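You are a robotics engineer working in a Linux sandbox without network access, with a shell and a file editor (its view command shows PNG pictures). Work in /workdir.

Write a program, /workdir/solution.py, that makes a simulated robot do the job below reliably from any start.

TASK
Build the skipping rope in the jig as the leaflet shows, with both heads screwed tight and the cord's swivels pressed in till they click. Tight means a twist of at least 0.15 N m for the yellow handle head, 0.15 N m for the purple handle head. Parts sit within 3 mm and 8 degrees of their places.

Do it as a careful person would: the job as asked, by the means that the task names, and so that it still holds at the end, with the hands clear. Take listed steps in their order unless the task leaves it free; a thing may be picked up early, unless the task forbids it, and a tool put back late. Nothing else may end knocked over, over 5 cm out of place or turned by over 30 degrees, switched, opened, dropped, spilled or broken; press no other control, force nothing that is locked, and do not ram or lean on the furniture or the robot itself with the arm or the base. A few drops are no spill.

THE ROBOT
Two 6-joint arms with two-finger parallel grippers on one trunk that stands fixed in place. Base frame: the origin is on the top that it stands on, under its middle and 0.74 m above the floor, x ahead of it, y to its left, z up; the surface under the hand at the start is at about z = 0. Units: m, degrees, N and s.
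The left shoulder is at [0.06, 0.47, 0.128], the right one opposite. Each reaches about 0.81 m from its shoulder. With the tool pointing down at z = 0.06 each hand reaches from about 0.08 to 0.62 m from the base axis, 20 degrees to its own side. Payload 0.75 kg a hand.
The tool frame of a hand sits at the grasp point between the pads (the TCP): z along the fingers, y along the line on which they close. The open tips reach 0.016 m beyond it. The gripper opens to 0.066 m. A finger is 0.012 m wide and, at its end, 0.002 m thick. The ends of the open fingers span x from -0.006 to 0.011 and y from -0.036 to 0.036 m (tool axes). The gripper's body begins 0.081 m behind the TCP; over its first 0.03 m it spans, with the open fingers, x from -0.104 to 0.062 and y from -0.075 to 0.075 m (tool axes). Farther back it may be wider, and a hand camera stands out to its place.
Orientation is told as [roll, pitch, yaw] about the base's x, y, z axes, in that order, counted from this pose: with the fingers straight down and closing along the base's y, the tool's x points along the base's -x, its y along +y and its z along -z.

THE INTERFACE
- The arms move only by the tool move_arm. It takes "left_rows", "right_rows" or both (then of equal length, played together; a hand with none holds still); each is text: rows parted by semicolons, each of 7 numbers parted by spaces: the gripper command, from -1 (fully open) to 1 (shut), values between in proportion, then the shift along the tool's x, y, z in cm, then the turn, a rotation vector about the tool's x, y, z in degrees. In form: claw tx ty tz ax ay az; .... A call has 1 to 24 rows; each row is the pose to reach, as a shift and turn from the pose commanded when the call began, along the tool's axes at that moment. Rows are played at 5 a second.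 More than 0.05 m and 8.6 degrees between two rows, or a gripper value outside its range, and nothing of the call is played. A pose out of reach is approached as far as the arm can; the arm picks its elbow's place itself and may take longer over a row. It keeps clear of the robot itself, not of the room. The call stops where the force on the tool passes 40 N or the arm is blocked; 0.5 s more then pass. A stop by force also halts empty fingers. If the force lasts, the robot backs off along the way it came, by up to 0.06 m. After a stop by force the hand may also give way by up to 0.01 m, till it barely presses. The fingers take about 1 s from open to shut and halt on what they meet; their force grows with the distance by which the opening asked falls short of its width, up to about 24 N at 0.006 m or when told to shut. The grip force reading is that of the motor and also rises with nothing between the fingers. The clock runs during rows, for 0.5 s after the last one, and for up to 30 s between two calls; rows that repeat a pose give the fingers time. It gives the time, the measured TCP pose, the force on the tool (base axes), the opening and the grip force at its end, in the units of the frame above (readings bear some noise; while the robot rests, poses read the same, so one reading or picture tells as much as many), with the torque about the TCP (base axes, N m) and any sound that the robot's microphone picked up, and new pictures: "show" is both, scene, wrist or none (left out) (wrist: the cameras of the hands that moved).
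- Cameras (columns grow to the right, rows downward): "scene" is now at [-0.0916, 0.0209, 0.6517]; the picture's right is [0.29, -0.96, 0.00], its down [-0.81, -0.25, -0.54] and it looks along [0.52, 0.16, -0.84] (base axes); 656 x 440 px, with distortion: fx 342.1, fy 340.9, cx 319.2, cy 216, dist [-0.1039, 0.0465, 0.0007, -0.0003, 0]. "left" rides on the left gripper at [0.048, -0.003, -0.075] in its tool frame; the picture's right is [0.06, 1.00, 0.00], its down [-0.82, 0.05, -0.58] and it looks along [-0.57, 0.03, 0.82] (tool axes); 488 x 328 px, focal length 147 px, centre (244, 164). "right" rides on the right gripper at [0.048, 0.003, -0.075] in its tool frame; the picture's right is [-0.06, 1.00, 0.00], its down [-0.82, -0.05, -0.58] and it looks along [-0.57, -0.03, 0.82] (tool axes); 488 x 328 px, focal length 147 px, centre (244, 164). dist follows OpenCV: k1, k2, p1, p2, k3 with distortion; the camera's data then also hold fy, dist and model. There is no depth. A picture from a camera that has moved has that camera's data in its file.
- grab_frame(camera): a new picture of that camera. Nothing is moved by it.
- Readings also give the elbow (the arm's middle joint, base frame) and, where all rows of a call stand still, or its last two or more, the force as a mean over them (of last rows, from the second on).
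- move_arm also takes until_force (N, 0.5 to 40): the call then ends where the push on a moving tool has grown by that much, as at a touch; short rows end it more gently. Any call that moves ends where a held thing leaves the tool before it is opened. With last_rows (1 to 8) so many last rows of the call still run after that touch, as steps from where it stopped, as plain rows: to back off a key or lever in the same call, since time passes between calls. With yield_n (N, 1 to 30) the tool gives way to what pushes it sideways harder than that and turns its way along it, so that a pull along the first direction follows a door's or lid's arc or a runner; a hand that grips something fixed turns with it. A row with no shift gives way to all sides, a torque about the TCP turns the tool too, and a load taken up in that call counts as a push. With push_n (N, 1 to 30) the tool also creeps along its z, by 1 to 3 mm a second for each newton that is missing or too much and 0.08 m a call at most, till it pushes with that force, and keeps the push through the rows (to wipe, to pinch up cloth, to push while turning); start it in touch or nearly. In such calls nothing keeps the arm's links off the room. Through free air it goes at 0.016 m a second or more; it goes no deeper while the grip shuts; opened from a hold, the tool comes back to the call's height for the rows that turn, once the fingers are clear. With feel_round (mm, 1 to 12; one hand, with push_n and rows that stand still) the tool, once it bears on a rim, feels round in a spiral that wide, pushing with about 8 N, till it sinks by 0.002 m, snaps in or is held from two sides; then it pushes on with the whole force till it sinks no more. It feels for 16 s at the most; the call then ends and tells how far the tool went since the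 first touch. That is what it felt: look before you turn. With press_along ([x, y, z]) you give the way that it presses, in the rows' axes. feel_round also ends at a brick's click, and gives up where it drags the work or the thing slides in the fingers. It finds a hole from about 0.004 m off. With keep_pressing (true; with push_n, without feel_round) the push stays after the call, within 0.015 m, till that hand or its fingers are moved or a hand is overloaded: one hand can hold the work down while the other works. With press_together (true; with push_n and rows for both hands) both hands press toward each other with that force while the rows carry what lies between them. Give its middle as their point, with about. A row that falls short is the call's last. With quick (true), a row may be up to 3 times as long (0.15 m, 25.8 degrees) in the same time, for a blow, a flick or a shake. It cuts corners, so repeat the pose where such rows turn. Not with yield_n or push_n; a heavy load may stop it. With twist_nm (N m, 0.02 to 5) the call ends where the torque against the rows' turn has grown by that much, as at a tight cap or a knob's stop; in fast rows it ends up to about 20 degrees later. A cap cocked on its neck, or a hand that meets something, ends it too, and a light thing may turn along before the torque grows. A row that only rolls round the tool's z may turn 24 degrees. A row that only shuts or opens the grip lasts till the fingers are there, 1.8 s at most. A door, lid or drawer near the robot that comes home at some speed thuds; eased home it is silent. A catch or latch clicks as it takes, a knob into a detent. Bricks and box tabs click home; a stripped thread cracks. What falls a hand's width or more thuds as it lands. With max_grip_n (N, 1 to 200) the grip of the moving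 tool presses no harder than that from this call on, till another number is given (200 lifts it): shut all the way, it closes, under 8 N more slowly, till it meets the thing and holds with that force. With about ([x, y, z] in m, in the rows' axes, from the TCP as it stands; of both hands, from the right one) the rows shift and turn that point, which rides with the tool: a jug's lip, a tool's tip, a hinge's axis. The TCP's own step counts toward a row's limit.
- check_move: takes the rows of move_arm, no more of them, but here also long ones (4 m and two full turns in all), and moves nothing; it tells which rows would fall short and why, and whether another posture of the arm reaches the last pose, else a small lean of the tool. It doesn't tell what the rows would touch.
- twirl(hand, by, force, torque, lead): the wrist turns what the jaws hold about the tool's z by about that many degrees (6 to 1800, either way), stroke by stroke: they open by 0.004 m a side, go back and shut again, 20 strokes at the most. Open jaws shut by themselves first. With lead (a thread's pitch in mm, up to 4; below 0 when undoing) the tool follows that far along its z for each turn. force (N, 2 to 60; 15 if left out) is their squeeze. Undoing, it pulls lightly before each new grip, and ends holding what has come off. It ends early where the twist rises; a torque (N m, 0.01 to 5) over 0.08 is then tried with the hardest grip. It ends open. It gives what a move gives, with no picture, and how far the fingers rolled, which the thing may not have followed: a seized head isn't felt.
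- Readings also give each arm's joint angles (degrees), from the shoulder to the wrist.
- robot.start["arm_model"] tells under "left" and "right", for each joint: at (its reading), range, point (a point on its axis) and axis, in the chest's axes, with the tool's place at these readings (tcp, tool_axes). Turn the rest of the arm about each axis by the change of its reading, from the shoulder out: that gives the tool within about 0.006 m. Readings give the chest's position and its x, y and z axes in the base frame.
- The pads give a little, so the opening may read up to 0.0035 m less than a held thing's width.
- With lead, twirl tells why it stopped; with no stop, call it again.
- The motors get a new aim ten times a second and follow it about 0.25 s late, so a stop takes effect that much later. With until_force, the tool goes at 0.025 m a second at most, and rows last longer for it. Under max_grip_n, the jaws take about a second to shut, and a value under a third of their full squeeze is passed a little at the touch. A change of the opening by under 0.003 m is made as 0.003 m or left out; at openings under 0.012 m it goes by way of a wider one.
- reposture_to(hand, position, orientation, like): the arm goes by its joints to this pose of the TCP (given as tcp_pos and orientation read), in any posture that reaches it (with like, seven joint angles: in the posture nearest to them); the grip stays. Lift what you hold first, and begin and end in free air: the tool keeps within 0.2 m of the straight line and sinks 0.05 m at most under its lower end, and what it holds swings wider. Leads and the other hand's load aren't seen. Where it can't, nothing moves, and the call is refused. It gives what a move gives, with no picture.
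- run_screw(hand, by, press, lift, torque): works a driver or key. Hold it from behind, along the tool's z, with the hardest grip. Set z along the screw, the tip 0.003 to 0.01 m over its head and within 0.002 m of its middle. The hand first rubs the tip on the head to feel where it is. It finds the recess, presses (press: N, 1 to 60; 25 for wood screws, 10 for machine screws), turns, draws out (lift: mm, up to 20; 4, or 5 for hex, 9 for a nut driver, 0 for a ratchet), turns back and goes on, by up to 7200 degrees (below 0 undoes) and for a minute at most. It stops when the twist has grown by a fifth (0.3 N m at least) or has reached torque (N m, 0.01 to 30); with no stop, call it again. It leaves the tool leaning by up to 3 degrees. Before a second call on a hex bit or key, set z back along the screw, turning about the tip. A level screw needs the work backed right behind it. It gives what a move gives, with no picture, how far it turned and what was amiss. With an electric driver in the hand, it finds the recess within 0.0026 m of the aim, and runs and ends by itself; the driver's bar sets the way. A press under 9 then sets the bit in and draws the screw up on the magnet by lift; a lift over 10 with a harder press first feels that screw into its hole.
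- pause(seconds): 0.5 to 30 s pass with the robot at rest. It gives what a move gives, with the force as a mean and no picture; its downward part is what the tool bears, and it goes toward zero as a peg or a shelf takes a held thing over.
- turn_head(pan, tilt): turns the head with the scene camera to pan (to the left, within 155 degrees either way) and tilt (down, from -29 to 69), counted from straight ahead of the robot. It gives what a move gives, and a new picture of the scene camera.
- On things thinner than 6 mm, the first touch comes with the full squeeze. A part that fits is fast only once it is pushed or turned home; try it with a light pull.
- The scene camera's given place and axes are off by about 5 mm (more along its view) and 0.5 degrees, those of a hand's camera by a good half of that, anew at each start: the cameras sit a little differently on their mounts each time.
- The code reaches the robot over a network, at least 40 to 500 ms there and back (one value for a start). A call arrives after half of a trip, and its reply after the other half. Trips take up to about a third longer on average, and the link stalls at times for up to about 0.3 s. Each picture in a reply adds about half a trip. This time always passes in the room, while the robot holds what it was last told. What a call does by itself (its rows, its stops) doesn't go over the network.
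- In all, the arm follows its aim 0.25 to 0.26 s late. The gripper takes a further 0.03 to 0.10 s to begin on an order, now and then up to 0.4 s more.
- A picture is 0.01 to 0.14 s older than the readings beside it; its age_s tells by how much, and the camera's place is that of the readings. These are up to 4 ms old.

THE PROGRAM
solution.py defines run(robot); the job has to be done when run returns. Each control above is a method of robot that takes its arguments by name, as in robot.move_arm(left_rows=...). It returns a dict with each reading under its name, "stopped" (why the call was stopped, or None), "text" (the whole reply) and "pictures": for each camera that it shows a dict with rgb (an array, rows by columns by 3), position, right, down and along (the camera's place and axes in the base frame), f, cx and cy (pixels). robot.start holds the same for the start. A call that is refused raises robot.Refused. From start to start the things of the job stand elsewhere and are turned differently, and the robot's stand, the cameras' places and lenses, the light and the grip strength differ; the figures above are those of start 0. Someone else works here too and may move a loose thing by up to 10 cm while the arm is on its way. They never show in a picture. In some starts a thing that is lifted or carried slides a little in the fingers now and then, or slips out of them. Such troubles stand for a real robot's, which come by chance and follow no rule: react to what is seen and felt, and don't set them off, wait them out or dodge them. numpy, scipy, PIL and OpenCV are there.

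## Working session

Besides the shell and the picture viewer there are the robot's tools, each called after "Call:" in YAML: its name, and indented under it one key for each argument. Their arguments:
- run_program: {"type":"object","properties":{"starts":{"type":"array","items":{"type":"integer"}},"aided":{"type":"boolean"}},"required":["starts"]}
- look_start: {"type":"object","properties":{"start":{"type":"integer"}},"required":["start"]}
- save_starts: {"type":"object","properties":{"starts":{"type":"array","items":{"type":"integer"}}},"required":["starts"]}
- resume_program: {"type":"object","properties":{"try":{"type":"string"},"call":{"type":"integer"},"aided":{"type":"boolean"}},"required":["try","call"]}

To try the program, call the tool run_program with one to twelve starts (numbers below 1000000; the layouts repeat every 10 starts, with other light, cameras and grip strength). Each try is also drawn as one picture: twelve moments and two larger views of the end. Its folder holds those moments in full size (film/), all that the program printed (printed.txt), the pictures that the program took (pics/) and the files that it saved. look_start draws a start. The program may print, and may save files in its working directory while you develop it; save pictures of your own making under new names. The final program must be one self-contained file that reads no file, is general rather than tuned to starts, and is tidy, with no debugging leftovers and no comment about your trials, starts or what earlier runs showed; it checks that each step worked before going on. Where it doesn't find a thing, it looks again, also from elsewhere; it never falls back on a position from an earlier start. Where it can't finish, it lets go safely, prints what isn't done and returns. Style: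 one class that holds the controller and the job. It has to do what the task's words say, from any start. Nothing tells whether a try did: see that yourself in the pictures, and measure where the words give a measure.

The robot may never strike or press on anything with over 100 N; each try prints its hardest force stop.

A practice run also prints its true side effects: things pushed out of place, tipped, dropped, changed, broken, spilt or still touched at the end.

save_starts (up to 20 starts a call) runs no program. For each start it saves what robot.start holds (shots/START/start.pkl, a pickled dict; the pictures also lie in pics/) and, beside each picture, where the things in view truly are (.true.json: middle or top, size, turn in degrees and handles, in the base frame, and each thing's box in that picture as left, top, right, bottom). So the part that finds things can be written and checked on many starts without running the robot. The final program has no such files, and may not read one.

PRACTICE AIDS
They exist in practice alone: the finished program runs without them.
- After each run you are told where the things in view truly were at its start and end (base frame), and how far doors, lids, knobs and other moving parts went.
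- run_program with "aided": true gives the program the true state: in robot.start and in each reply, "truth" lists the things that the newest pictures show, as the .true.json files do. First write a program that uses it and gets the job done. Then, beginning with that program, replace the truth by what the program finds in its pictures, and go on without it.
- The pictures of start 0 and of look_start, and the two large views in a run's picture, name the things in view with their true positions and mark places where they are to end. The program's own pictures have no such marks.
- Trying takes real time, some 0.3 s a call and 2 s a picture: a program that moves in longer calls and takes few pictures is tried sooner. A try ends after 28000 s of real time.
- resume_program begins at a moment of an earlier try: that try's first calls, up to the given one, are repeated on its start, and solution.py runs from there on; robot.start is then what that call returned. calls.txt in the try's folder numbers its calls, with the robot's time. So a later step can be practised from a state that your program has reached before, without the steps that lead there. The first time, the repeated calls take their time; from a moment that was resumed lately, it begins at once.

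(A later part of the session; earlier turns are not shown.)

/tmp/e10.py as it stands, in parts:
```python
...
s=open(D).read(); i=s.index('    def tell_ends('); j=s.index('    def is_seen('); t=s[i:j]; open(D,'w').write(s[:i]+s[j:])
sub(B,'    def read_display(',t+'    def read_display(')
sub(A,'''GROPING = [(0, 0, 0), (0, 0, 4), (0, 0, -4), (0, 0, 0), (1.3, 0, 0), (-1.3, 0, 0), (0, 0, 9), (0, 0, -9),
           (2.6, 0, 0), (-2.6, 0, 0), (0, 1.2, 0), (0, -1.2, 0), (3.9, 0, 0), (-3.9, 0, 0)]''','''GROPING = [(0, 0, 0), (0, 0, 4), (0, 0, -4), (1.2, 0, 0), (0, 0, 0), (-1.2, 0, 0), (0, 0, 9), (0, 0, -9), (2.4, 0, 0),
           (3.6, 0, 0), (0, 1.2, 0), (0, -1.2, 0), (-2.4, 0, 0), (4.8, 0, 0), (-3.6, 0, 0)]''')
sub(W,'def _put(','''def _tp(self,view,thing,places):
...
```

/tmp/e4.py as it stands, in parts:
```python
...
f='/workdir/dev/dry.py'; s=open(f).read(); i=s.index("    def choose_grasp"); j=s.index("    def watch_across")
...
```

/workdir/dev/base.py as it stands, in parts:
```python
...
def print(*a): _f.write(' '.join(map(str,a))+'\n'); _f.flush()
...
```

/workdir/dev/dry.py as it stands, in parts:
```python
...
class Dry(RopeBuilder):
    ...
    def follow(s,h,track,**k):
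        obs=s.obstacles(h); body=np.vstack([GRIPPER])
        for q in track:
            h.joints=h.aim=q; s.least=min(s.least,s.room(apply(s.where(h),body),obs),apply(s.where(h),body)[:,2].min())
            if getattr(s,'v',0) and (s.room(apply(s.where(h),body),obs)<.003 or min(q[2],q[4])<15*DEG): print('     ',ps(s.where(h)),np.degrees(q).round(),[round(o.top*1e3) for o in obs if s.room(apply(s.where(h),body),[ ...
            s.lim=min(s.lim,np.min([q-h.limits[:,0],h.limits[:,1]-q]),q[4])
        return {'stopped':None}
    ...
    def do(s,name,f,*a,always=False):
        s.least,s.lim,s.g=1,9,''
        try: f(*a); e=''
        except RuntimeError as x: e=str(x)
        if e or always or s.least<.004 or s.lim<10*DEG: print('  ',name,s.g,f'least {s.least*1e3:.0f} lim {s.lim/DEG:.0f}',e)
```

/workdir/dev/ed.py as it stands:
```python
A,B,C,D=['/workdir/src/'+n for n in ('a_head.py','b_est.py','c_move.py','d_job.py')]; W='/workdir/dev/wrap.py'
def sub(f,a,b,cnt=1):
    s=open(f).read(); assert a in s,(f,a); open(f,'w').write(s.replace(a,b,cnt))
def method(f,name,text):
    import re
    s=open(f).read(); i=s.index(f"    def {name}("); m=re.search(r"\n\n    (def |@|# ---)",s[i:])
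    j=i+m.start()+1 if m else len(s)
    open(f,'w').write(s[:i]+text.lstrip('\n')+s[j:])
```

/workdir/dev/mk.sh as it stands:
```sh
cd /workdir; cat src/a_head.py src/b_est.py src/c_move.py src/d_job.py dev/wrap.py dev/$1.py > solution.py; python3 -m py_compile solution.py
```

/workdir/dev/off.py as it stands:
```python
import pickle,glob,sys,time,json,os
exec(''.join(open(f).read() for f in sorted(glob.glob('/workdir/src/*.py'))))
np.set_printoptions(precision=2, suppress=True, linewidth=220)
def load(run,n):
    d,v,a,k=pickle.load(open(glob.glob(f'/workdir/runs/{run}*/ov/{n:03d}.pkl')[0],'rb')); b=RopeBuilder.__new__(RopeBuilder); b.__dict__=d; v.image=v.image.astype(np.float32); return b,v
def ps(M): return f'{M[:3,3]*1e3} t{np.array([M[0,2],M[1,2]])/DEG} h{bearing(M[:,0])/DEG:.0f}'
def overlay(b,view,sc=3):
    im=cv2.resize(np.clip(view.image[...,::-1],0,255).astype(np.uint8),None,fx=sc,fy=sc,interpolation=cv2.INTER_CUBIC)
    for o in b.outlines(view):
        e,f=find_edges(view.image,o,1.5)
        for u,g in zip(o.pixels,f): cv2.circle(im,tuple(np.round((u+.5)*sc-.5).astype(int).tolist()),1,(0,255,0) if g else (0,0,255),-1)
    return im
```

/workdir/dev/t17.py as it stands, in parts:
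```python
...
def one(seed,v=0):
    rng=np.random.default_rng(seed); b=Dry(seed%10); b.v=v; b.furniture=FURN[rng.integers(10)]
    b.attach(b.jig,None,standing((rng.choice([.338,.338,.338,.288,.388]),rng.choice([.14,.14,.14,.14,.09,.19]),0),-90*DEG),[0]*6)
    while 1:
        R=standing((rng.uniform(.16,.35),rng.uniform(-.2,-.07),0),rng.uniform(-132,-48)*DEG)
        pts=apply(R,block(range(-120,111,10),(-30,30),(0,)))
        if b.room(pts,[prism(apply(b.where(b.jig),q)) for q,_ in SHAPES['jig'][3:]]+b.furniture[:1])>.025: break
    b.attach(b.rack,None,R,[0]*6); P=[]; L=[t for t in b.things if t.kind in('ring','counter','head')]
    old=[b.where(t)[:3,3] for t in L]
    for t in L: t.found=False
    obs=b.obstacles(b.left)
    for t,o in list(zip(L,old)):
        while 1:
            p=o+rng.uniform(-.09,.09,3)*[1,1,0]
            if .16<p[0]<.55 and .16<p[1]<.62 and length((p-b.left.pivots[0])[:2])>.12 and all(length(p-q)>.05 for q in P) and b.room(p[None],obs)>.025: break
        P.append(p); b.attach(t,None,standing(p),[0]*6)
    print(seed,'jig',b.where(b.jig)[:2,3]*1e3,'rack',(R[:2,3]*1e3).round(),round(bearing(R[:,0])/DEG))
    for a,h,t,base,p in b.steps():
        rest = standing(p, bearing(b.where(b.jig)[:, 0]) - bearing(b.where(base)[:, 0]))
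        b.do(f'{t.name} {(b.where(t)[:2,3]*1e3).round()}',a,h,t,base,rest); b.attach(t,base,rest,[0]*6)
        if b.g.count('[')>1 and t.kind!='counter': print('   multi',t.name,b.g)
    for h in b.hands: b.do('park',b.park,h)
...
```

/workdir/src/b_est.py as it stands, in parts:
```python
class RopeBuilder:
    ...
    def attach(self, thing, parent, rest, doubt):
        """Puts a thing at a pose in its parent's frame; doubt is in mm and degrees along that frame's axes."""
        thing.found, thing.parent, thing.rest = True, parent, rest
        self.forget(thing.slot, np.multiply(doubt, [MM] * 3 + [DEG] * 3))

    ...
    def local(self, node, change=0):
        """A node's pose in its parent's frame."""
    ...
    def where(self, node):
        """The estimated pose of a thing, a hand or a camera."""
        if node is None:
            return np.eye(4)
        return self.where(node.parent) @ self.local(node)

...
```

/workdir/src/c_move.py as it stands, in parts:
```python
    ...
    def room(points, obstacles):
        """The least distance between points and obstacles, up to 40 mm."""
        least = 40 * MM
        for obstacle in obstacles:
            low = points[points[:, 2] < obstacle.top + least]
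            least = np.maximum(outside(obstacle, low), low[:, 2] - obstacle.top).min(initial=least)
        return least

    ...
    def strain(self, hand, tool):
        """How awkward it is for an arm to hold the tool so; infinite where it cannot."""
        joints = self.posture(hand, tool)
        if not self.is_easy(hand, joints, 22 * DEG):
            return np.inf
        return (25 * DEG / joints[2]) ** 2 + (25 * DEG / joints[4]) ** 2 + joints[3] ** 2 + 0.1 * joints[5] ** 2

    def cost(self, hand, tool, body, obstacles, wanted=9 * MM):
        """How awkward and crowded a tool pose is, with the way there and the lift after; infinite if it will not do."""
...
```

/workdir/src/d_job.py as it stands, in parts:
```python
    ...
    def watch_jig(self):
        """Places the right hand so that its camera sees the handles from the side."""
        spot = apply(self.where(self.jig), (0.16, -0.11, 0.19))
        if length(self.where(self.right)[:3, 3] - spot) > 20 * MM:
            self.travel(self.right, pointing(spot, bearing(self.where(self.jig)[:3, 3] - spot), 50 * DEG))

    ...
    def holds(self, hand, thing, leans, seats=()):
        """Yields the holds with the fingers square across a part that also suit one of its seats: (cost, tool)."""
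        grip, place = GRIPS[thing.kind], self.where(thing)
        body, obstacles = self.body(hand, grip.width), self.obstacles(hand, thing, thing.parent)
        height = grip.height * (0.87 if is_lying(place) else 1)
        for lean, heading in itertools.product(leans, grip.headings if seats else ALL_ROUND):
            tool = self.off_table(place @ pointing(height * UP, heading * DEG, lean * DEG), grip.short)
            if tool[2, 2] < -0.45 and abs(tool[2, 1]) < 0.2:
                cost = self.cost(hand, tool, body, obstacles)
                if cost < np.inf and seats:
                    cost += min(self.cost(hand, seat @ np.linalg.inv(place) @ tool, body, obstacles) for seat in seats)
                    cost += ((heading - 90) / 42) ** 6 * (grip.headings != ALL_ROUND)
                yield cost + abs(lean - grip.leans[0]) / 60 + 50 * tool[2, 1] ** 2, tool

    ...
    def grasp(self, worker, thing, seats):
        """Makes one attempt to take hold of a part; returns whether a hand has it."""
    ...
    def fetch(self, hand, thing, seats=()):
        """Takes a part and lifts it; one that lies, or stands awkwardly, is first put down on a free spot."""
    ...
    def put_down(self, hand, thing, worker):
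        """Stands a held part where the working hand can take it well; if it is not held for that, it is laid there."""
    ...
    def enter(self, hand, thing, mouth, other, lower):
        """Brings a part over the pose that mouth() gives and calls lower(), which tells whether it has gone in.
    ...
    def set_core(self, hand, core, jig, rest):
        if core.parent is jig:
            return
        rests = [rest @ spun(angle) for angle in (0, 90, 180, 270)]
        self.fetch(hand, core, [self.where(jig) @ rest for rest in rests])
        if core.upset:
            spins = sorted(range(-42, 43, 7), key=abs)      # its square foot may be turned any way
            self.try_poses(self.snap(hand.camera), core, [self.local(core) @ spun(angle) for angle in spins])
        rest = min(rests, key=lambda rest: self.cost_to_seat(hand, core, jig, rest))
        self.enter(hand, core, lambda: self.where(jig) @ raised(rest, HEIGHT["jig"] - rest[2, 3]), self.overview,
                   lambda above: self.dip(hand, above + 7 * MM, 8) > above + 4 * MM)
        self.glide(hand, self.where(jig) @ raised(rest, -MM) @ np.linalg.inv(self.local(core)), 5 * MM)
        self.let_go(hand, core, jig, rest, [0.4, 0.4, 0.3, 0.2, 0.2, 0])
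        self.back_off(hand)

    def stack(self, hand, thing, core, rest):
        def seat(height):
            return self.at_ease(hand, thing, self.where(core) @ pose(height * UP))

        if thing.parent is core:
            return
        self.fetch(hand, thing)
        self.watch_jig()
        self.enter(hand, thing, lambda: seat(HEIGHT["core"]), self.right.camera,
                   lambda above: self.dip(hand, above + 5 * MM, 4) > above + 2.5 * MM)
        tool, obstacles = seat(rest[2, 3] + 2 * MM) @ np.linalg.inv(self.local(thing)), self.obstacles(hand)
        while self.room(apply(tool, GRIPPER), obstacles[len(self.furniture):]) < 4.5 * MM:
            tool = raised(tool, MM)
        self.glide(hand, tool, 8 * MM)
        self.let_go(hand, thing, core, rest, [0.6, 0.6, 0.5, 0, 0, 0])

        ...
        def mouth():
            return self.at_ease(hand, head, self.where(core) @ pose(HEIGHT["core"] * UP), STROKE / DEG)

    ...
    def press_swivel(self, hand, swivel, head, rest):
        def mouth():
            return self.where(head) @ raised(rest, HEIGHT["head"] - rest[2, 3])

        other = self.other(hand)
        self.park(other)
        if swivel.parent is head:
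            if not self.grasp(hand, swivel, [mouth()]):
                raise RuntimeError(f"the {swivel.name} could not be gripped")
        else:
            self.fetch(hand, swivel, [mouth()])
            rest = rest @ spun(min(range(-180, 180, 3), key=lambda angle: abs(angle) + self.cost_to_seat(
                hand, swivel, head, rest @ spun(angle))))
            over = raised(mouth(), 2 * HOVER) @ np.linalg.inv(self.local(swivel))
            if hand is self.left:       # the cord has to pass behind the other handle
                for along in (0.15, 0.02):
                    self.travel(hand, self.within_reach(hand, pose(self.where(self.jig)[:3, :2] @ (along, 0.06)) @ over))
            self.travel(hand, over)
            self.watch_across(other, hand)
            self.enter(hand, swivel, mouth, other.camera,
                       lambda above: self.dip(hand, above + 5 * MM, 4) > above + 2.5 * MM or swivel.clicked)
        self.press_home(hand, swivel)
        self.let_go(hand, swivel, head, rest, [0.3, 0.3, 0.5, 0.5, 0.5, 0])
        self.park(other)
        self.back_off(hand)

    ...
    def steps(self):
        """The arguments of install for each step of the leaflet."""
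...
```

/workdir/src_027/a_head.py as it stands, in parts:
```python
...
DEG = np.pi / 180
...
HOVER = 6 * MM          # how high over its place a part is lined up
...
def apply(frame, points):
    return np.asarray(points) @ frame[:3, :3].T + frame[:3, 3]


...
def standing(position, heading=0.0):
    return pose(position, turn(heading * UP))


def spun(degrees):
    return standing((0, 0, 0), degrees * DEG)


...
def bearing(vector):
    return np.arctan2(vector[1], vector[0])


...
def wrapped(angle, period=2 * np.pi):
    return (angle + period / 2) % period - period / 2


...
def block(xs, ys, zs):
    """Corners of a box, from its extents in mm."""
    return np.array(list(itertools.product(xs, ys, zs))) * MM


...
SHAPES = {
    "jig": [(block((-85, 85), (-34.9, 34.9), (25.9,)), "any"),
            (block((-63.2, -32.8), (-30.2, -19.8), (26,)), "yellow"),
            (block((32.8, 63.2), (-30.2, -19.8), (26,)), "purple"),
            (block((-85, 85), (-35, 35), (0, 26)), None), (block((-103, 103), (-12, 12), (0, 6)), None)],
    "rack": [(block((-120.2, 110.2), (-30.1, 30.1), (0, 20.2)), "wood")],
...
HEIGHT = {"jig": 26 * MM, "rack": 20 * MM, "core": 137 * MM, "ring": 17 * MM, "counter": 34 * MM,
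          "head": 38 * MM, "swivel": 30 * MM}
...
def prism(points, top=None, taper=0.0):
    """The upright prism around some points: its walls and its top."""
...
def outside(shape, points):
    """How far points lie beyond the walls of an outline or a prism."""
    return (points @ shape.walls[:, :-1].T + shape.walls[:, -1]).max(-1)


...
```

```bash
cd /workdir && export OMP_NUM_THREADS=1; sed -i 's/or min(q\[2\],q\[4\])<15\*DEG): print/or min(q[2],q[4])<10*DEG or np.min([q-h.limits[:,0],h.limits[:,1]-q])<2*DEG): print/' dev/dry.py; (python3 dev/t17.py 2 > /tmp/a.txt 2>&1 & python3 dev/t17.py 13 > /tmp/b.txt 2>&1; wait); cat /tmp/a.txt /tmp/b.txt | grep -v watch | cut -c1-170 | head -50; python3 - <<'EOF'
exec(open('/workdir/dev/dry.py').read())
for i in range(10):
    F=pickle.load(open(sorted(glob.glob(f'/workdir/runs/024_start6{i}/ck_*.pkl'))[0],'rb'))['furniture']; b=Dry(i)
    P=np.array([b.where(t)[:3,3] for t in b.things if t.kind in('ring','counter','head')])
    print(i,[(round(outside(f,P).min()*1e3),(f.corners.min(0)[:2]*1e3).round().tolist(),(f.corners.max(0)[:2]*1e3).round().tolist()) for f in F[1:] if f.corners[:,1].max()>0])
print(np.degrees(b.left.limits).T)
EOF
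```

```text
2 jig [338. 140.] rack [ 315. -188.] -82
      [340.54  88.54 177.86] t[-12.99  17.67] h126 [ 54.  46.  30.   0. 126.  -0.] []
      [340.41  88.72 175.86] t[-13.8   18.78] h126 [ 54.  49.  26.   0. 129.  -0.] []
      [340.38  88.76 174.37] t[-13.8   18.78] h126 [ 54.  48.  27.   0. 128.  -0.] []
      [340.27  88.91 171.37] t[-13.8   18.78] h126 [ 54.  48.  29.   0. 127.  -0.] []
      [340.19  89.02 169.86] t[-13.8   18.78] h126 [ 54.  48.  30.   0. 127.  -0.] []
      [340.19  89.02 169.86] t[-13.8   18.78] h126 [ 54.  48.  30.   0. 127.  -0.] []
      [340.19  89.02 169.86] t[-13.8   18.78] h126 [ 54.  48.  30.   0. 127.  -0.] []
      [340.26  88.93 164.38] t[-13.8   18.78] h126 [ 54.  47.  32.   0. 125.  -0.] []
   yellow ring [429. 244.] [l w44 lean-24 turn171 st2.0 room8] least 5 lim -3 
   yellow ring [198. 245.] [l w44 lean-0 turn-2 st0.3 room40] least 5 lim 4 
      [396.63 460.26  88.74] t[ 0. -0.] h-172 [  2.   2. 115.   0.  63.   9.] [300]
      [398.34 486.01  85.42] t[ 0. -0.] h-168 [ -3.   3. 115.   0.  62.  10.] [300]
      [403.89 510.51  82.17] t[0. 0.] h-163 [ -7.   4. 114.   0.  62.  11.] [300]
      [409.59 532.71  79.21] t[0. 0.] h-158 [-10.   6. 112.   0.  62.  11.] [300]
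      [417.58 550.12  76.82] t[0. 0.] h-155 [-13.   8. 110.   0.  62.  12.] [300]
      [394.06 437.83  81.17] t[ 0. -0.] h-174 [  6.   3. 116.   0.  61.  12.] [300]
      [395.7  413.21  87.61] t[-0. -0.] h-178 [ 10.   3. 115.   0.  63.  12.] [300]
   yellow ring [429. 574.] [l w44 lean-0 turn14 st0.3 room8] least 1 lim 36 
      [420.16 182.81  25.72] t[-0. -0.] h150 [39. 28. 89.  0. 63.  9.] [300]
      [420.14 182.82  23.  ] t[ 0. -0.] h150 [39. 29. 89.  0. 62.  9.] [300]
      [420.14 182.82  23.  ] t[ 0. -0.] h150 [39. 29. 89.  0. 62.  9.] [300]
      [420.14 182.82  23.  ] t[ 0. -0.] h150 [39. 29. 89.  0. 62.  9.] [300]
      [420.15 182.81  24.67] t[-0. -0.] h150 [39. 28. 89.  0. 62.  9.] [300]
   yellow head [420. 183.] [l w46 lean-0 turn9 st0.2 room2] least 2 lim 15 
13 jig [388.  90.] rack [ 314. -166.] -126
      [391.67 256.94  89.34] t[-8.07 -8.26] h-134 [ 27.  14. 100.  12.  70.  68.] [300]
      [400.37 270.57  87.81] t[-7.57 -9.65] h-128 [ 24.  14. 101.  13.  69.  71.] [300]
      [408.07 296.75  86.04] t[ -6.03 -12.25] h-116 [ 19.  12. 104.  15.  67.  77.] [300]
      [409.52 308.34  85.26] t[ -5.09 -13.32] h-111 [ 17.  11. 105.  16.  66.  80.] [300]
      [432.11 401.78  76.28] t[  7.23 -22.15] h-72 [ -2.   7. 116.  29.  54.  90.] [300]
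      [430.19 391.98  80.11] t[  5.01 -22.76] h-78 [ -0.   7. 114.  28.  57.  87.] [300]
      [429.14 383.03  83.59] t[  2.94 -23.12] h-83 [  1.   8. 112.  28.  59.  84.] [300]
      [423.85 368.88  89.08] t[ -0.36 -23.3 ] h-91 [  3.   8. 110.  27.  63.  79.] [300]
      [421.3  364.19  90.91] t[ -1.46 -23.25] h-94 [  4.   9. 110.  27.  64.  78.] [300]
      [419.74 361.35  92.04] t[ -2.14 -23.21] h-95 [  4.   9. 110.  27.  65.  77.] [300]
      [419.31 360.36  92.41] t[ -2.37 -23.18] h-96 [  4.   9. 109.  27.  65.  77.] [300]
      [418.88 359.38  92.79] t[ -2.59 -23.16] h-96 [  5.   9. 109.  27.  65.  76.] [300]
      [417.58 356.48  93.9 ] t[ -3.26 -23.07] h-98 [  5.   9. 109.  26.  66.  75.] [300]
      [415.4  351.84  95.74] t[ -4.35 -22.89] h-101 [  6.   9. 108.  26.  67.  74.] [300]
      [413.08 345.46  98.2 ] t[ -5.8  -22.56] h-104 [  7.   9. 107.  26.  69.  72.] [300]
      [410.57 337.7  101.24] t[ -7.55 -22.04] h-109 [  8.  10. 106.  25.  71.  70.] [300]
      [408.36 328.77 104.72] t[ -9.5  -21.28] h-114 [ 10.  11. 104.  24.  73.  67.] [300]
      [387.94 298.07 116.67] t[-15.52 -17.38] h-132 [ 16.  12. 100.  22.  80.  58.] [300]
      [377.94 287.74 120.7 ] t[-17.25 -15.67] h-138 [19. 12. 99. 21. 82. 55.] [300]
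      [369.78 277.95 124.52] t[-18.71 -13.89] h-143 [21. 12. 98. 20. 84. 53.] [300]
      [363.49 269.03 128.01] t[-19.89 -12.15] h-149 [23. 12. 97. 19. 86. 50.] [300]
      [359.24 261.24 131.03] t[-20.77 -10.56] h-153 [25. 13. 95. 19. 87. 48.] [300]
      [356.58 254.9  133.51] t[-21.4   -9.21] h-157 [26. 13. 94. 18. 89. 46.] [300]
      [354.88 250.22 135.33] t[-21.82  -8.19] h-159 [27. 14. 93. 18. 90. 45.] [300]
0 [(54, [516.0, 252.0], [718.0, 784.0])]
1 [(33, [492.0, 286.0], [718.0, 812.0])]
2 [(41, [498.0, 226.0], [718.0, 736.0])]
3 [(43, [498.0, 216.0], [718.0, 730.0])]
4 [(52, [512.0, 264.0], [718.0, 792.0])]
5 [(41, [502.0, 164.0], [718.0, 666.0])]
6 [(40, [486.0, 256.0], [718.0, 802.0])]
7 [(36, [506.0, 234.0], [718.0, 756.0])]
8 [(41, [466.0, 164.0], [716.0, 674.0])]
9 [(48, [502.0, 212.0], [718.0, 726.0])]
[[-175. -104.    2. -175. -105. -175.]
 [ 175.   70.  178.  175.  126.  175.]]
```

```bash
cd /workdir && cat > /tmp/e16.py <<'EOF'
exec(open('/workdir/dev/ed.py').read())
sub(D,'''        self.fetch(hand, thing)
        self.watch_jig()
        self.enter(hand, thing, lambda: seat''','''        self.fetch(hand, thing)
        if self.strain(hand, seat(HEIGHT["core"] + 2 * HOVER) @ np.linalg.inv(self.local(thing))) == np.inf:
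            self.put_down(hand, thing, hand)
            self.fetch(hand, thing)
        self.watch_jig()
        self.enter(hand, thing, lambda: seat''')
T='/workdir/dev/t17.py'
sub(T,'rng.choice([.338,.338,.338,.288,.388]),rng.choice([.14,.14,.14,.14,.09,.19])','rng.choice([.338,.338,.338,.288]),.14')
sub(T,'b.room(p[None],obs)>.025','b.room(p[None],obs)>.025 and b.room(p[None],b.furniture)>.03')
sub(T,"if b.g.count('[')>1 and t.kind!='counter'","if b.g.count('[')>1+('P' in b.g)")
sub('/workdir/dev/dry.py',"s.least<.004 or s.lim<10*DEG","s.least<.0 or s.lim<3.5*DEG")
EOF
python3 /tmp/e16.py; export OMP_NUM_THREADS=1; (timeout 1700 python3 dev/t17.py 100 300 2 > /tmp/a.txt 2>&1 & timeout 1700 python3 dev/t17.py 101 300 2 > /tmp/b.txt 2>&1; wait); cat /tmp/a.txt /tmp/b.txt | grep -v watch | sed 's/lean//g; s/turn/t/g; s/room/r/g' | cut -c1-200 > /tmp/c.txt; grep -c jig /tmp/c.txt; grep -B1 '^ ' /tmp/c.txt | grep -v '^--' | head -70
```

```text
Still running in the background as job /tmp/bash_jobs.1000/7edf9c1f2bc2 (pid 9573).
```

```bash
cd /workdir; grep -c jig /tmp/c.txt; grep -c multi /tmp/c.txt; grep multi /tmp/c.txt | awk '{print $2,$3}' | sort | uniq -c; grep -v multi /tmp/c.txt | grep -B1 '^ ' | grep -v '^--' | head -60; grep -B1 'multi.*\(core\|swivel\)' /tmp/c.txt | grep -v '^--' | head -24
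```

```text
45
10
      3 purple head
      1 purple ring
      1 purple swivel
      4 yellow head
      1 yellow ring
106 jig [288. 140.] rack [ 168. -184.] -93
   yellow head [484. 167.] [l w46 -0 t26 st0.3 r8]P[l w46 -0 t26 st0.3 r8] least -3 lim 15 
117 jig [288. 140.] rack [ 190. -121.] -102
   purple head [450. 408.] [l w46 -0 t-171 st1.2 r-1] least -1 lim 4 
145 jig [338. 140.] rack [211. -87.] -114
   yellow head [464. 179.] [l w46 -0 t16 st0.2 r11] least -1 lim 15 
149 jig [338. 140.] rack [ 210. -171.] -70
   multi purple swivel [r w30 -0 t0 st0.3 r40][r w30 29 t18 st1.7 r33]
```

```bash
cd /workdir && cat > /tmp/e17.py <<'EOF'
exec(open('/workdir/dev/ed.py').read())
sub(D,'''        """Yields the holds with the fingers square across a part that also suit one of its seats: (cost, tool)."""
''','''        """Yields the holds square across a part that also suit one of its seats; both are (cost, pose) pairs."""
''')
sub(D,'''                    cost += min(self.cost(hand, seat @ np.linalg.inv(place) @ tool, body, obstacles) for seat in seats)
''','''                    hold = np.linalg.inv(place) @ tool
                    cost += min(extra + self.cost(hand, seat @ hold, body, obstacles) for extra, seat in seats)
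''')
sub(D,'[self.where(jig) @ rest for rest in rests]','[(0, self.where(jig) @ rest) for rest in rests]')
sub(D,'self.grasp(hand, swivel, [mouth()])','self.grasp(hand, swivel, [(0, mouth())])')
sub(D,'self.fetch(hand, swivel, [mouth()])','self.fetch(hand, swivel, [(abs(angle), mouth() @ spun(angle)) for angle in range(-42, 43, 6)])')
EOF
python3 /tmp/e17.py; cat > dev/t18.py <<'EOF'
exec(open('/workdir/dev/dry.py').read())
FURN=[pickle.load(open(sorted(glob.glob(f'/workdir/runs/024_start6{i}/ck_*.pkl'))[0],'rb'))['furniture'] for i in range(10)]
def one(seed,v=0):
    rng=np.random.default_rng(seed); b=Dry(seed%10); b.v=v; b.furniture=FURN[seed%10]
    b.attach(b.jig,None,standing((rng.choice([.338,.338,.338,.288]),.14,0),-90*DEG),[0]*6)
    while 1:
        R=standing((rng.uniform(.16,.35),rng.uniform(-.19,-.07),0),rng.uniform(-132,-48)*DEG)
        pts=apply(R,block(range(-120,111,10),(-30,30),(0,)))
        if b.room(pts,[prism(apply(b.where(b.jig),q)) for q,_ in SHAPES['jig'][3:]]+b.furniture[:1])>.025: break
    b.attach(b.rack,None,R,[0]*6); o=[]
    for a,h,t,base,p in b.steps():
        rest = standing(p, bearing(b.where(b.jig)[:, 0]) - bearing(b.where(base)[:, 0]))
        if t.kind in('core','swivel'):
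            b.do(f'{seed} {t.name} {(b.where(t)[:2,3]*1e3).round()}',a,h,t,base,rest)
            if b.g.count('[')>1+('P' in b.g): print('   multi',seed,t.name,b.g)
            if t.kind=='swivel': o.append(round(wrapped(bearing(b.where(t)[:,0])+90*DEG)/DEG))
        b.attach(t,base,rest,[0]*6)
    print(seed,'jig',b.where(b.jig)[0,3]*1e3,'rack',(R[:2,3]*1e3).round(),round(bearing(R[:,0])/DEG),o)
    for h in b.hands: b.do('park',b.park,h)
if len(sys.argv)==2: one(int(sys.argv[1]),1)
else:
    for seed in (range(*map(int,sys.argv[1:])) if sys.argv[1]!='l' else map(int,sys.argv[2:])): one(seed); sys.stdout.flush()
EOF
export OMP_NUM_THREADS=1; (timeout 570 python3 dev/t18.py 0 300 2 > /tmp/a.txt 2>&1 & timeout 570 python3 dev/t18.py 1 300 2 > /tmp/b.txt 2>&1; wait); cat /tmp/a.txt /tmp/b.txt | grep -v watch | sed 's/lean//g; s/turn/t/g; s/room/r/g' | cut -c1-200 > /tmp/c.txt; grep -c jig /tmp/c.txt; grep -v '\[0, 0\]' /tmp/c.txt
```

```text
28
4 jig 338.0 rack [ 275. -145.] -65 [-3, 0]
```

```bash
cd /workdir && OMP_NUM_THREADS=1 python3 dev/t17.py l 149 | grep -v watch; sh dev/mk.sh x8; cp -r src src_029; cat dev/sm.py
```

```text
149 jig [338. 140.] rack [ 210. -171.] -70
import sys,glob,re
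for d in sorted(glob.glob(f'/workdir/runs/{sys.argv[1]}*')):
    L=open(d+'/out.txt').read().split('\n'); print(d.split('/')[-1])
    st=[(int(l.split()[1]),l.split()[2][0]+l.split()[3][:2]) for l in L if l.startswith('STEP')]; n=len(open(d+'/calls.txt').readlines())
    print('  ',' '.join(f'{b}@{a}+{c-a}' for (a,b),(c,_) in zip(st,st[1:]+[(n,0)])))
    for l in L:
        if 'has slipped' not in l and l.startswith(('SETBACK','UNSEEN','FAILED','SCENARIO')): print('    ',l[:190])
        if l.startswith('>') and 'torque grew' not in l and 'snap' not in l and not l.endswith(" N']"): print('    ',l.split()[1],l[l.rindex('['):][:120])
```

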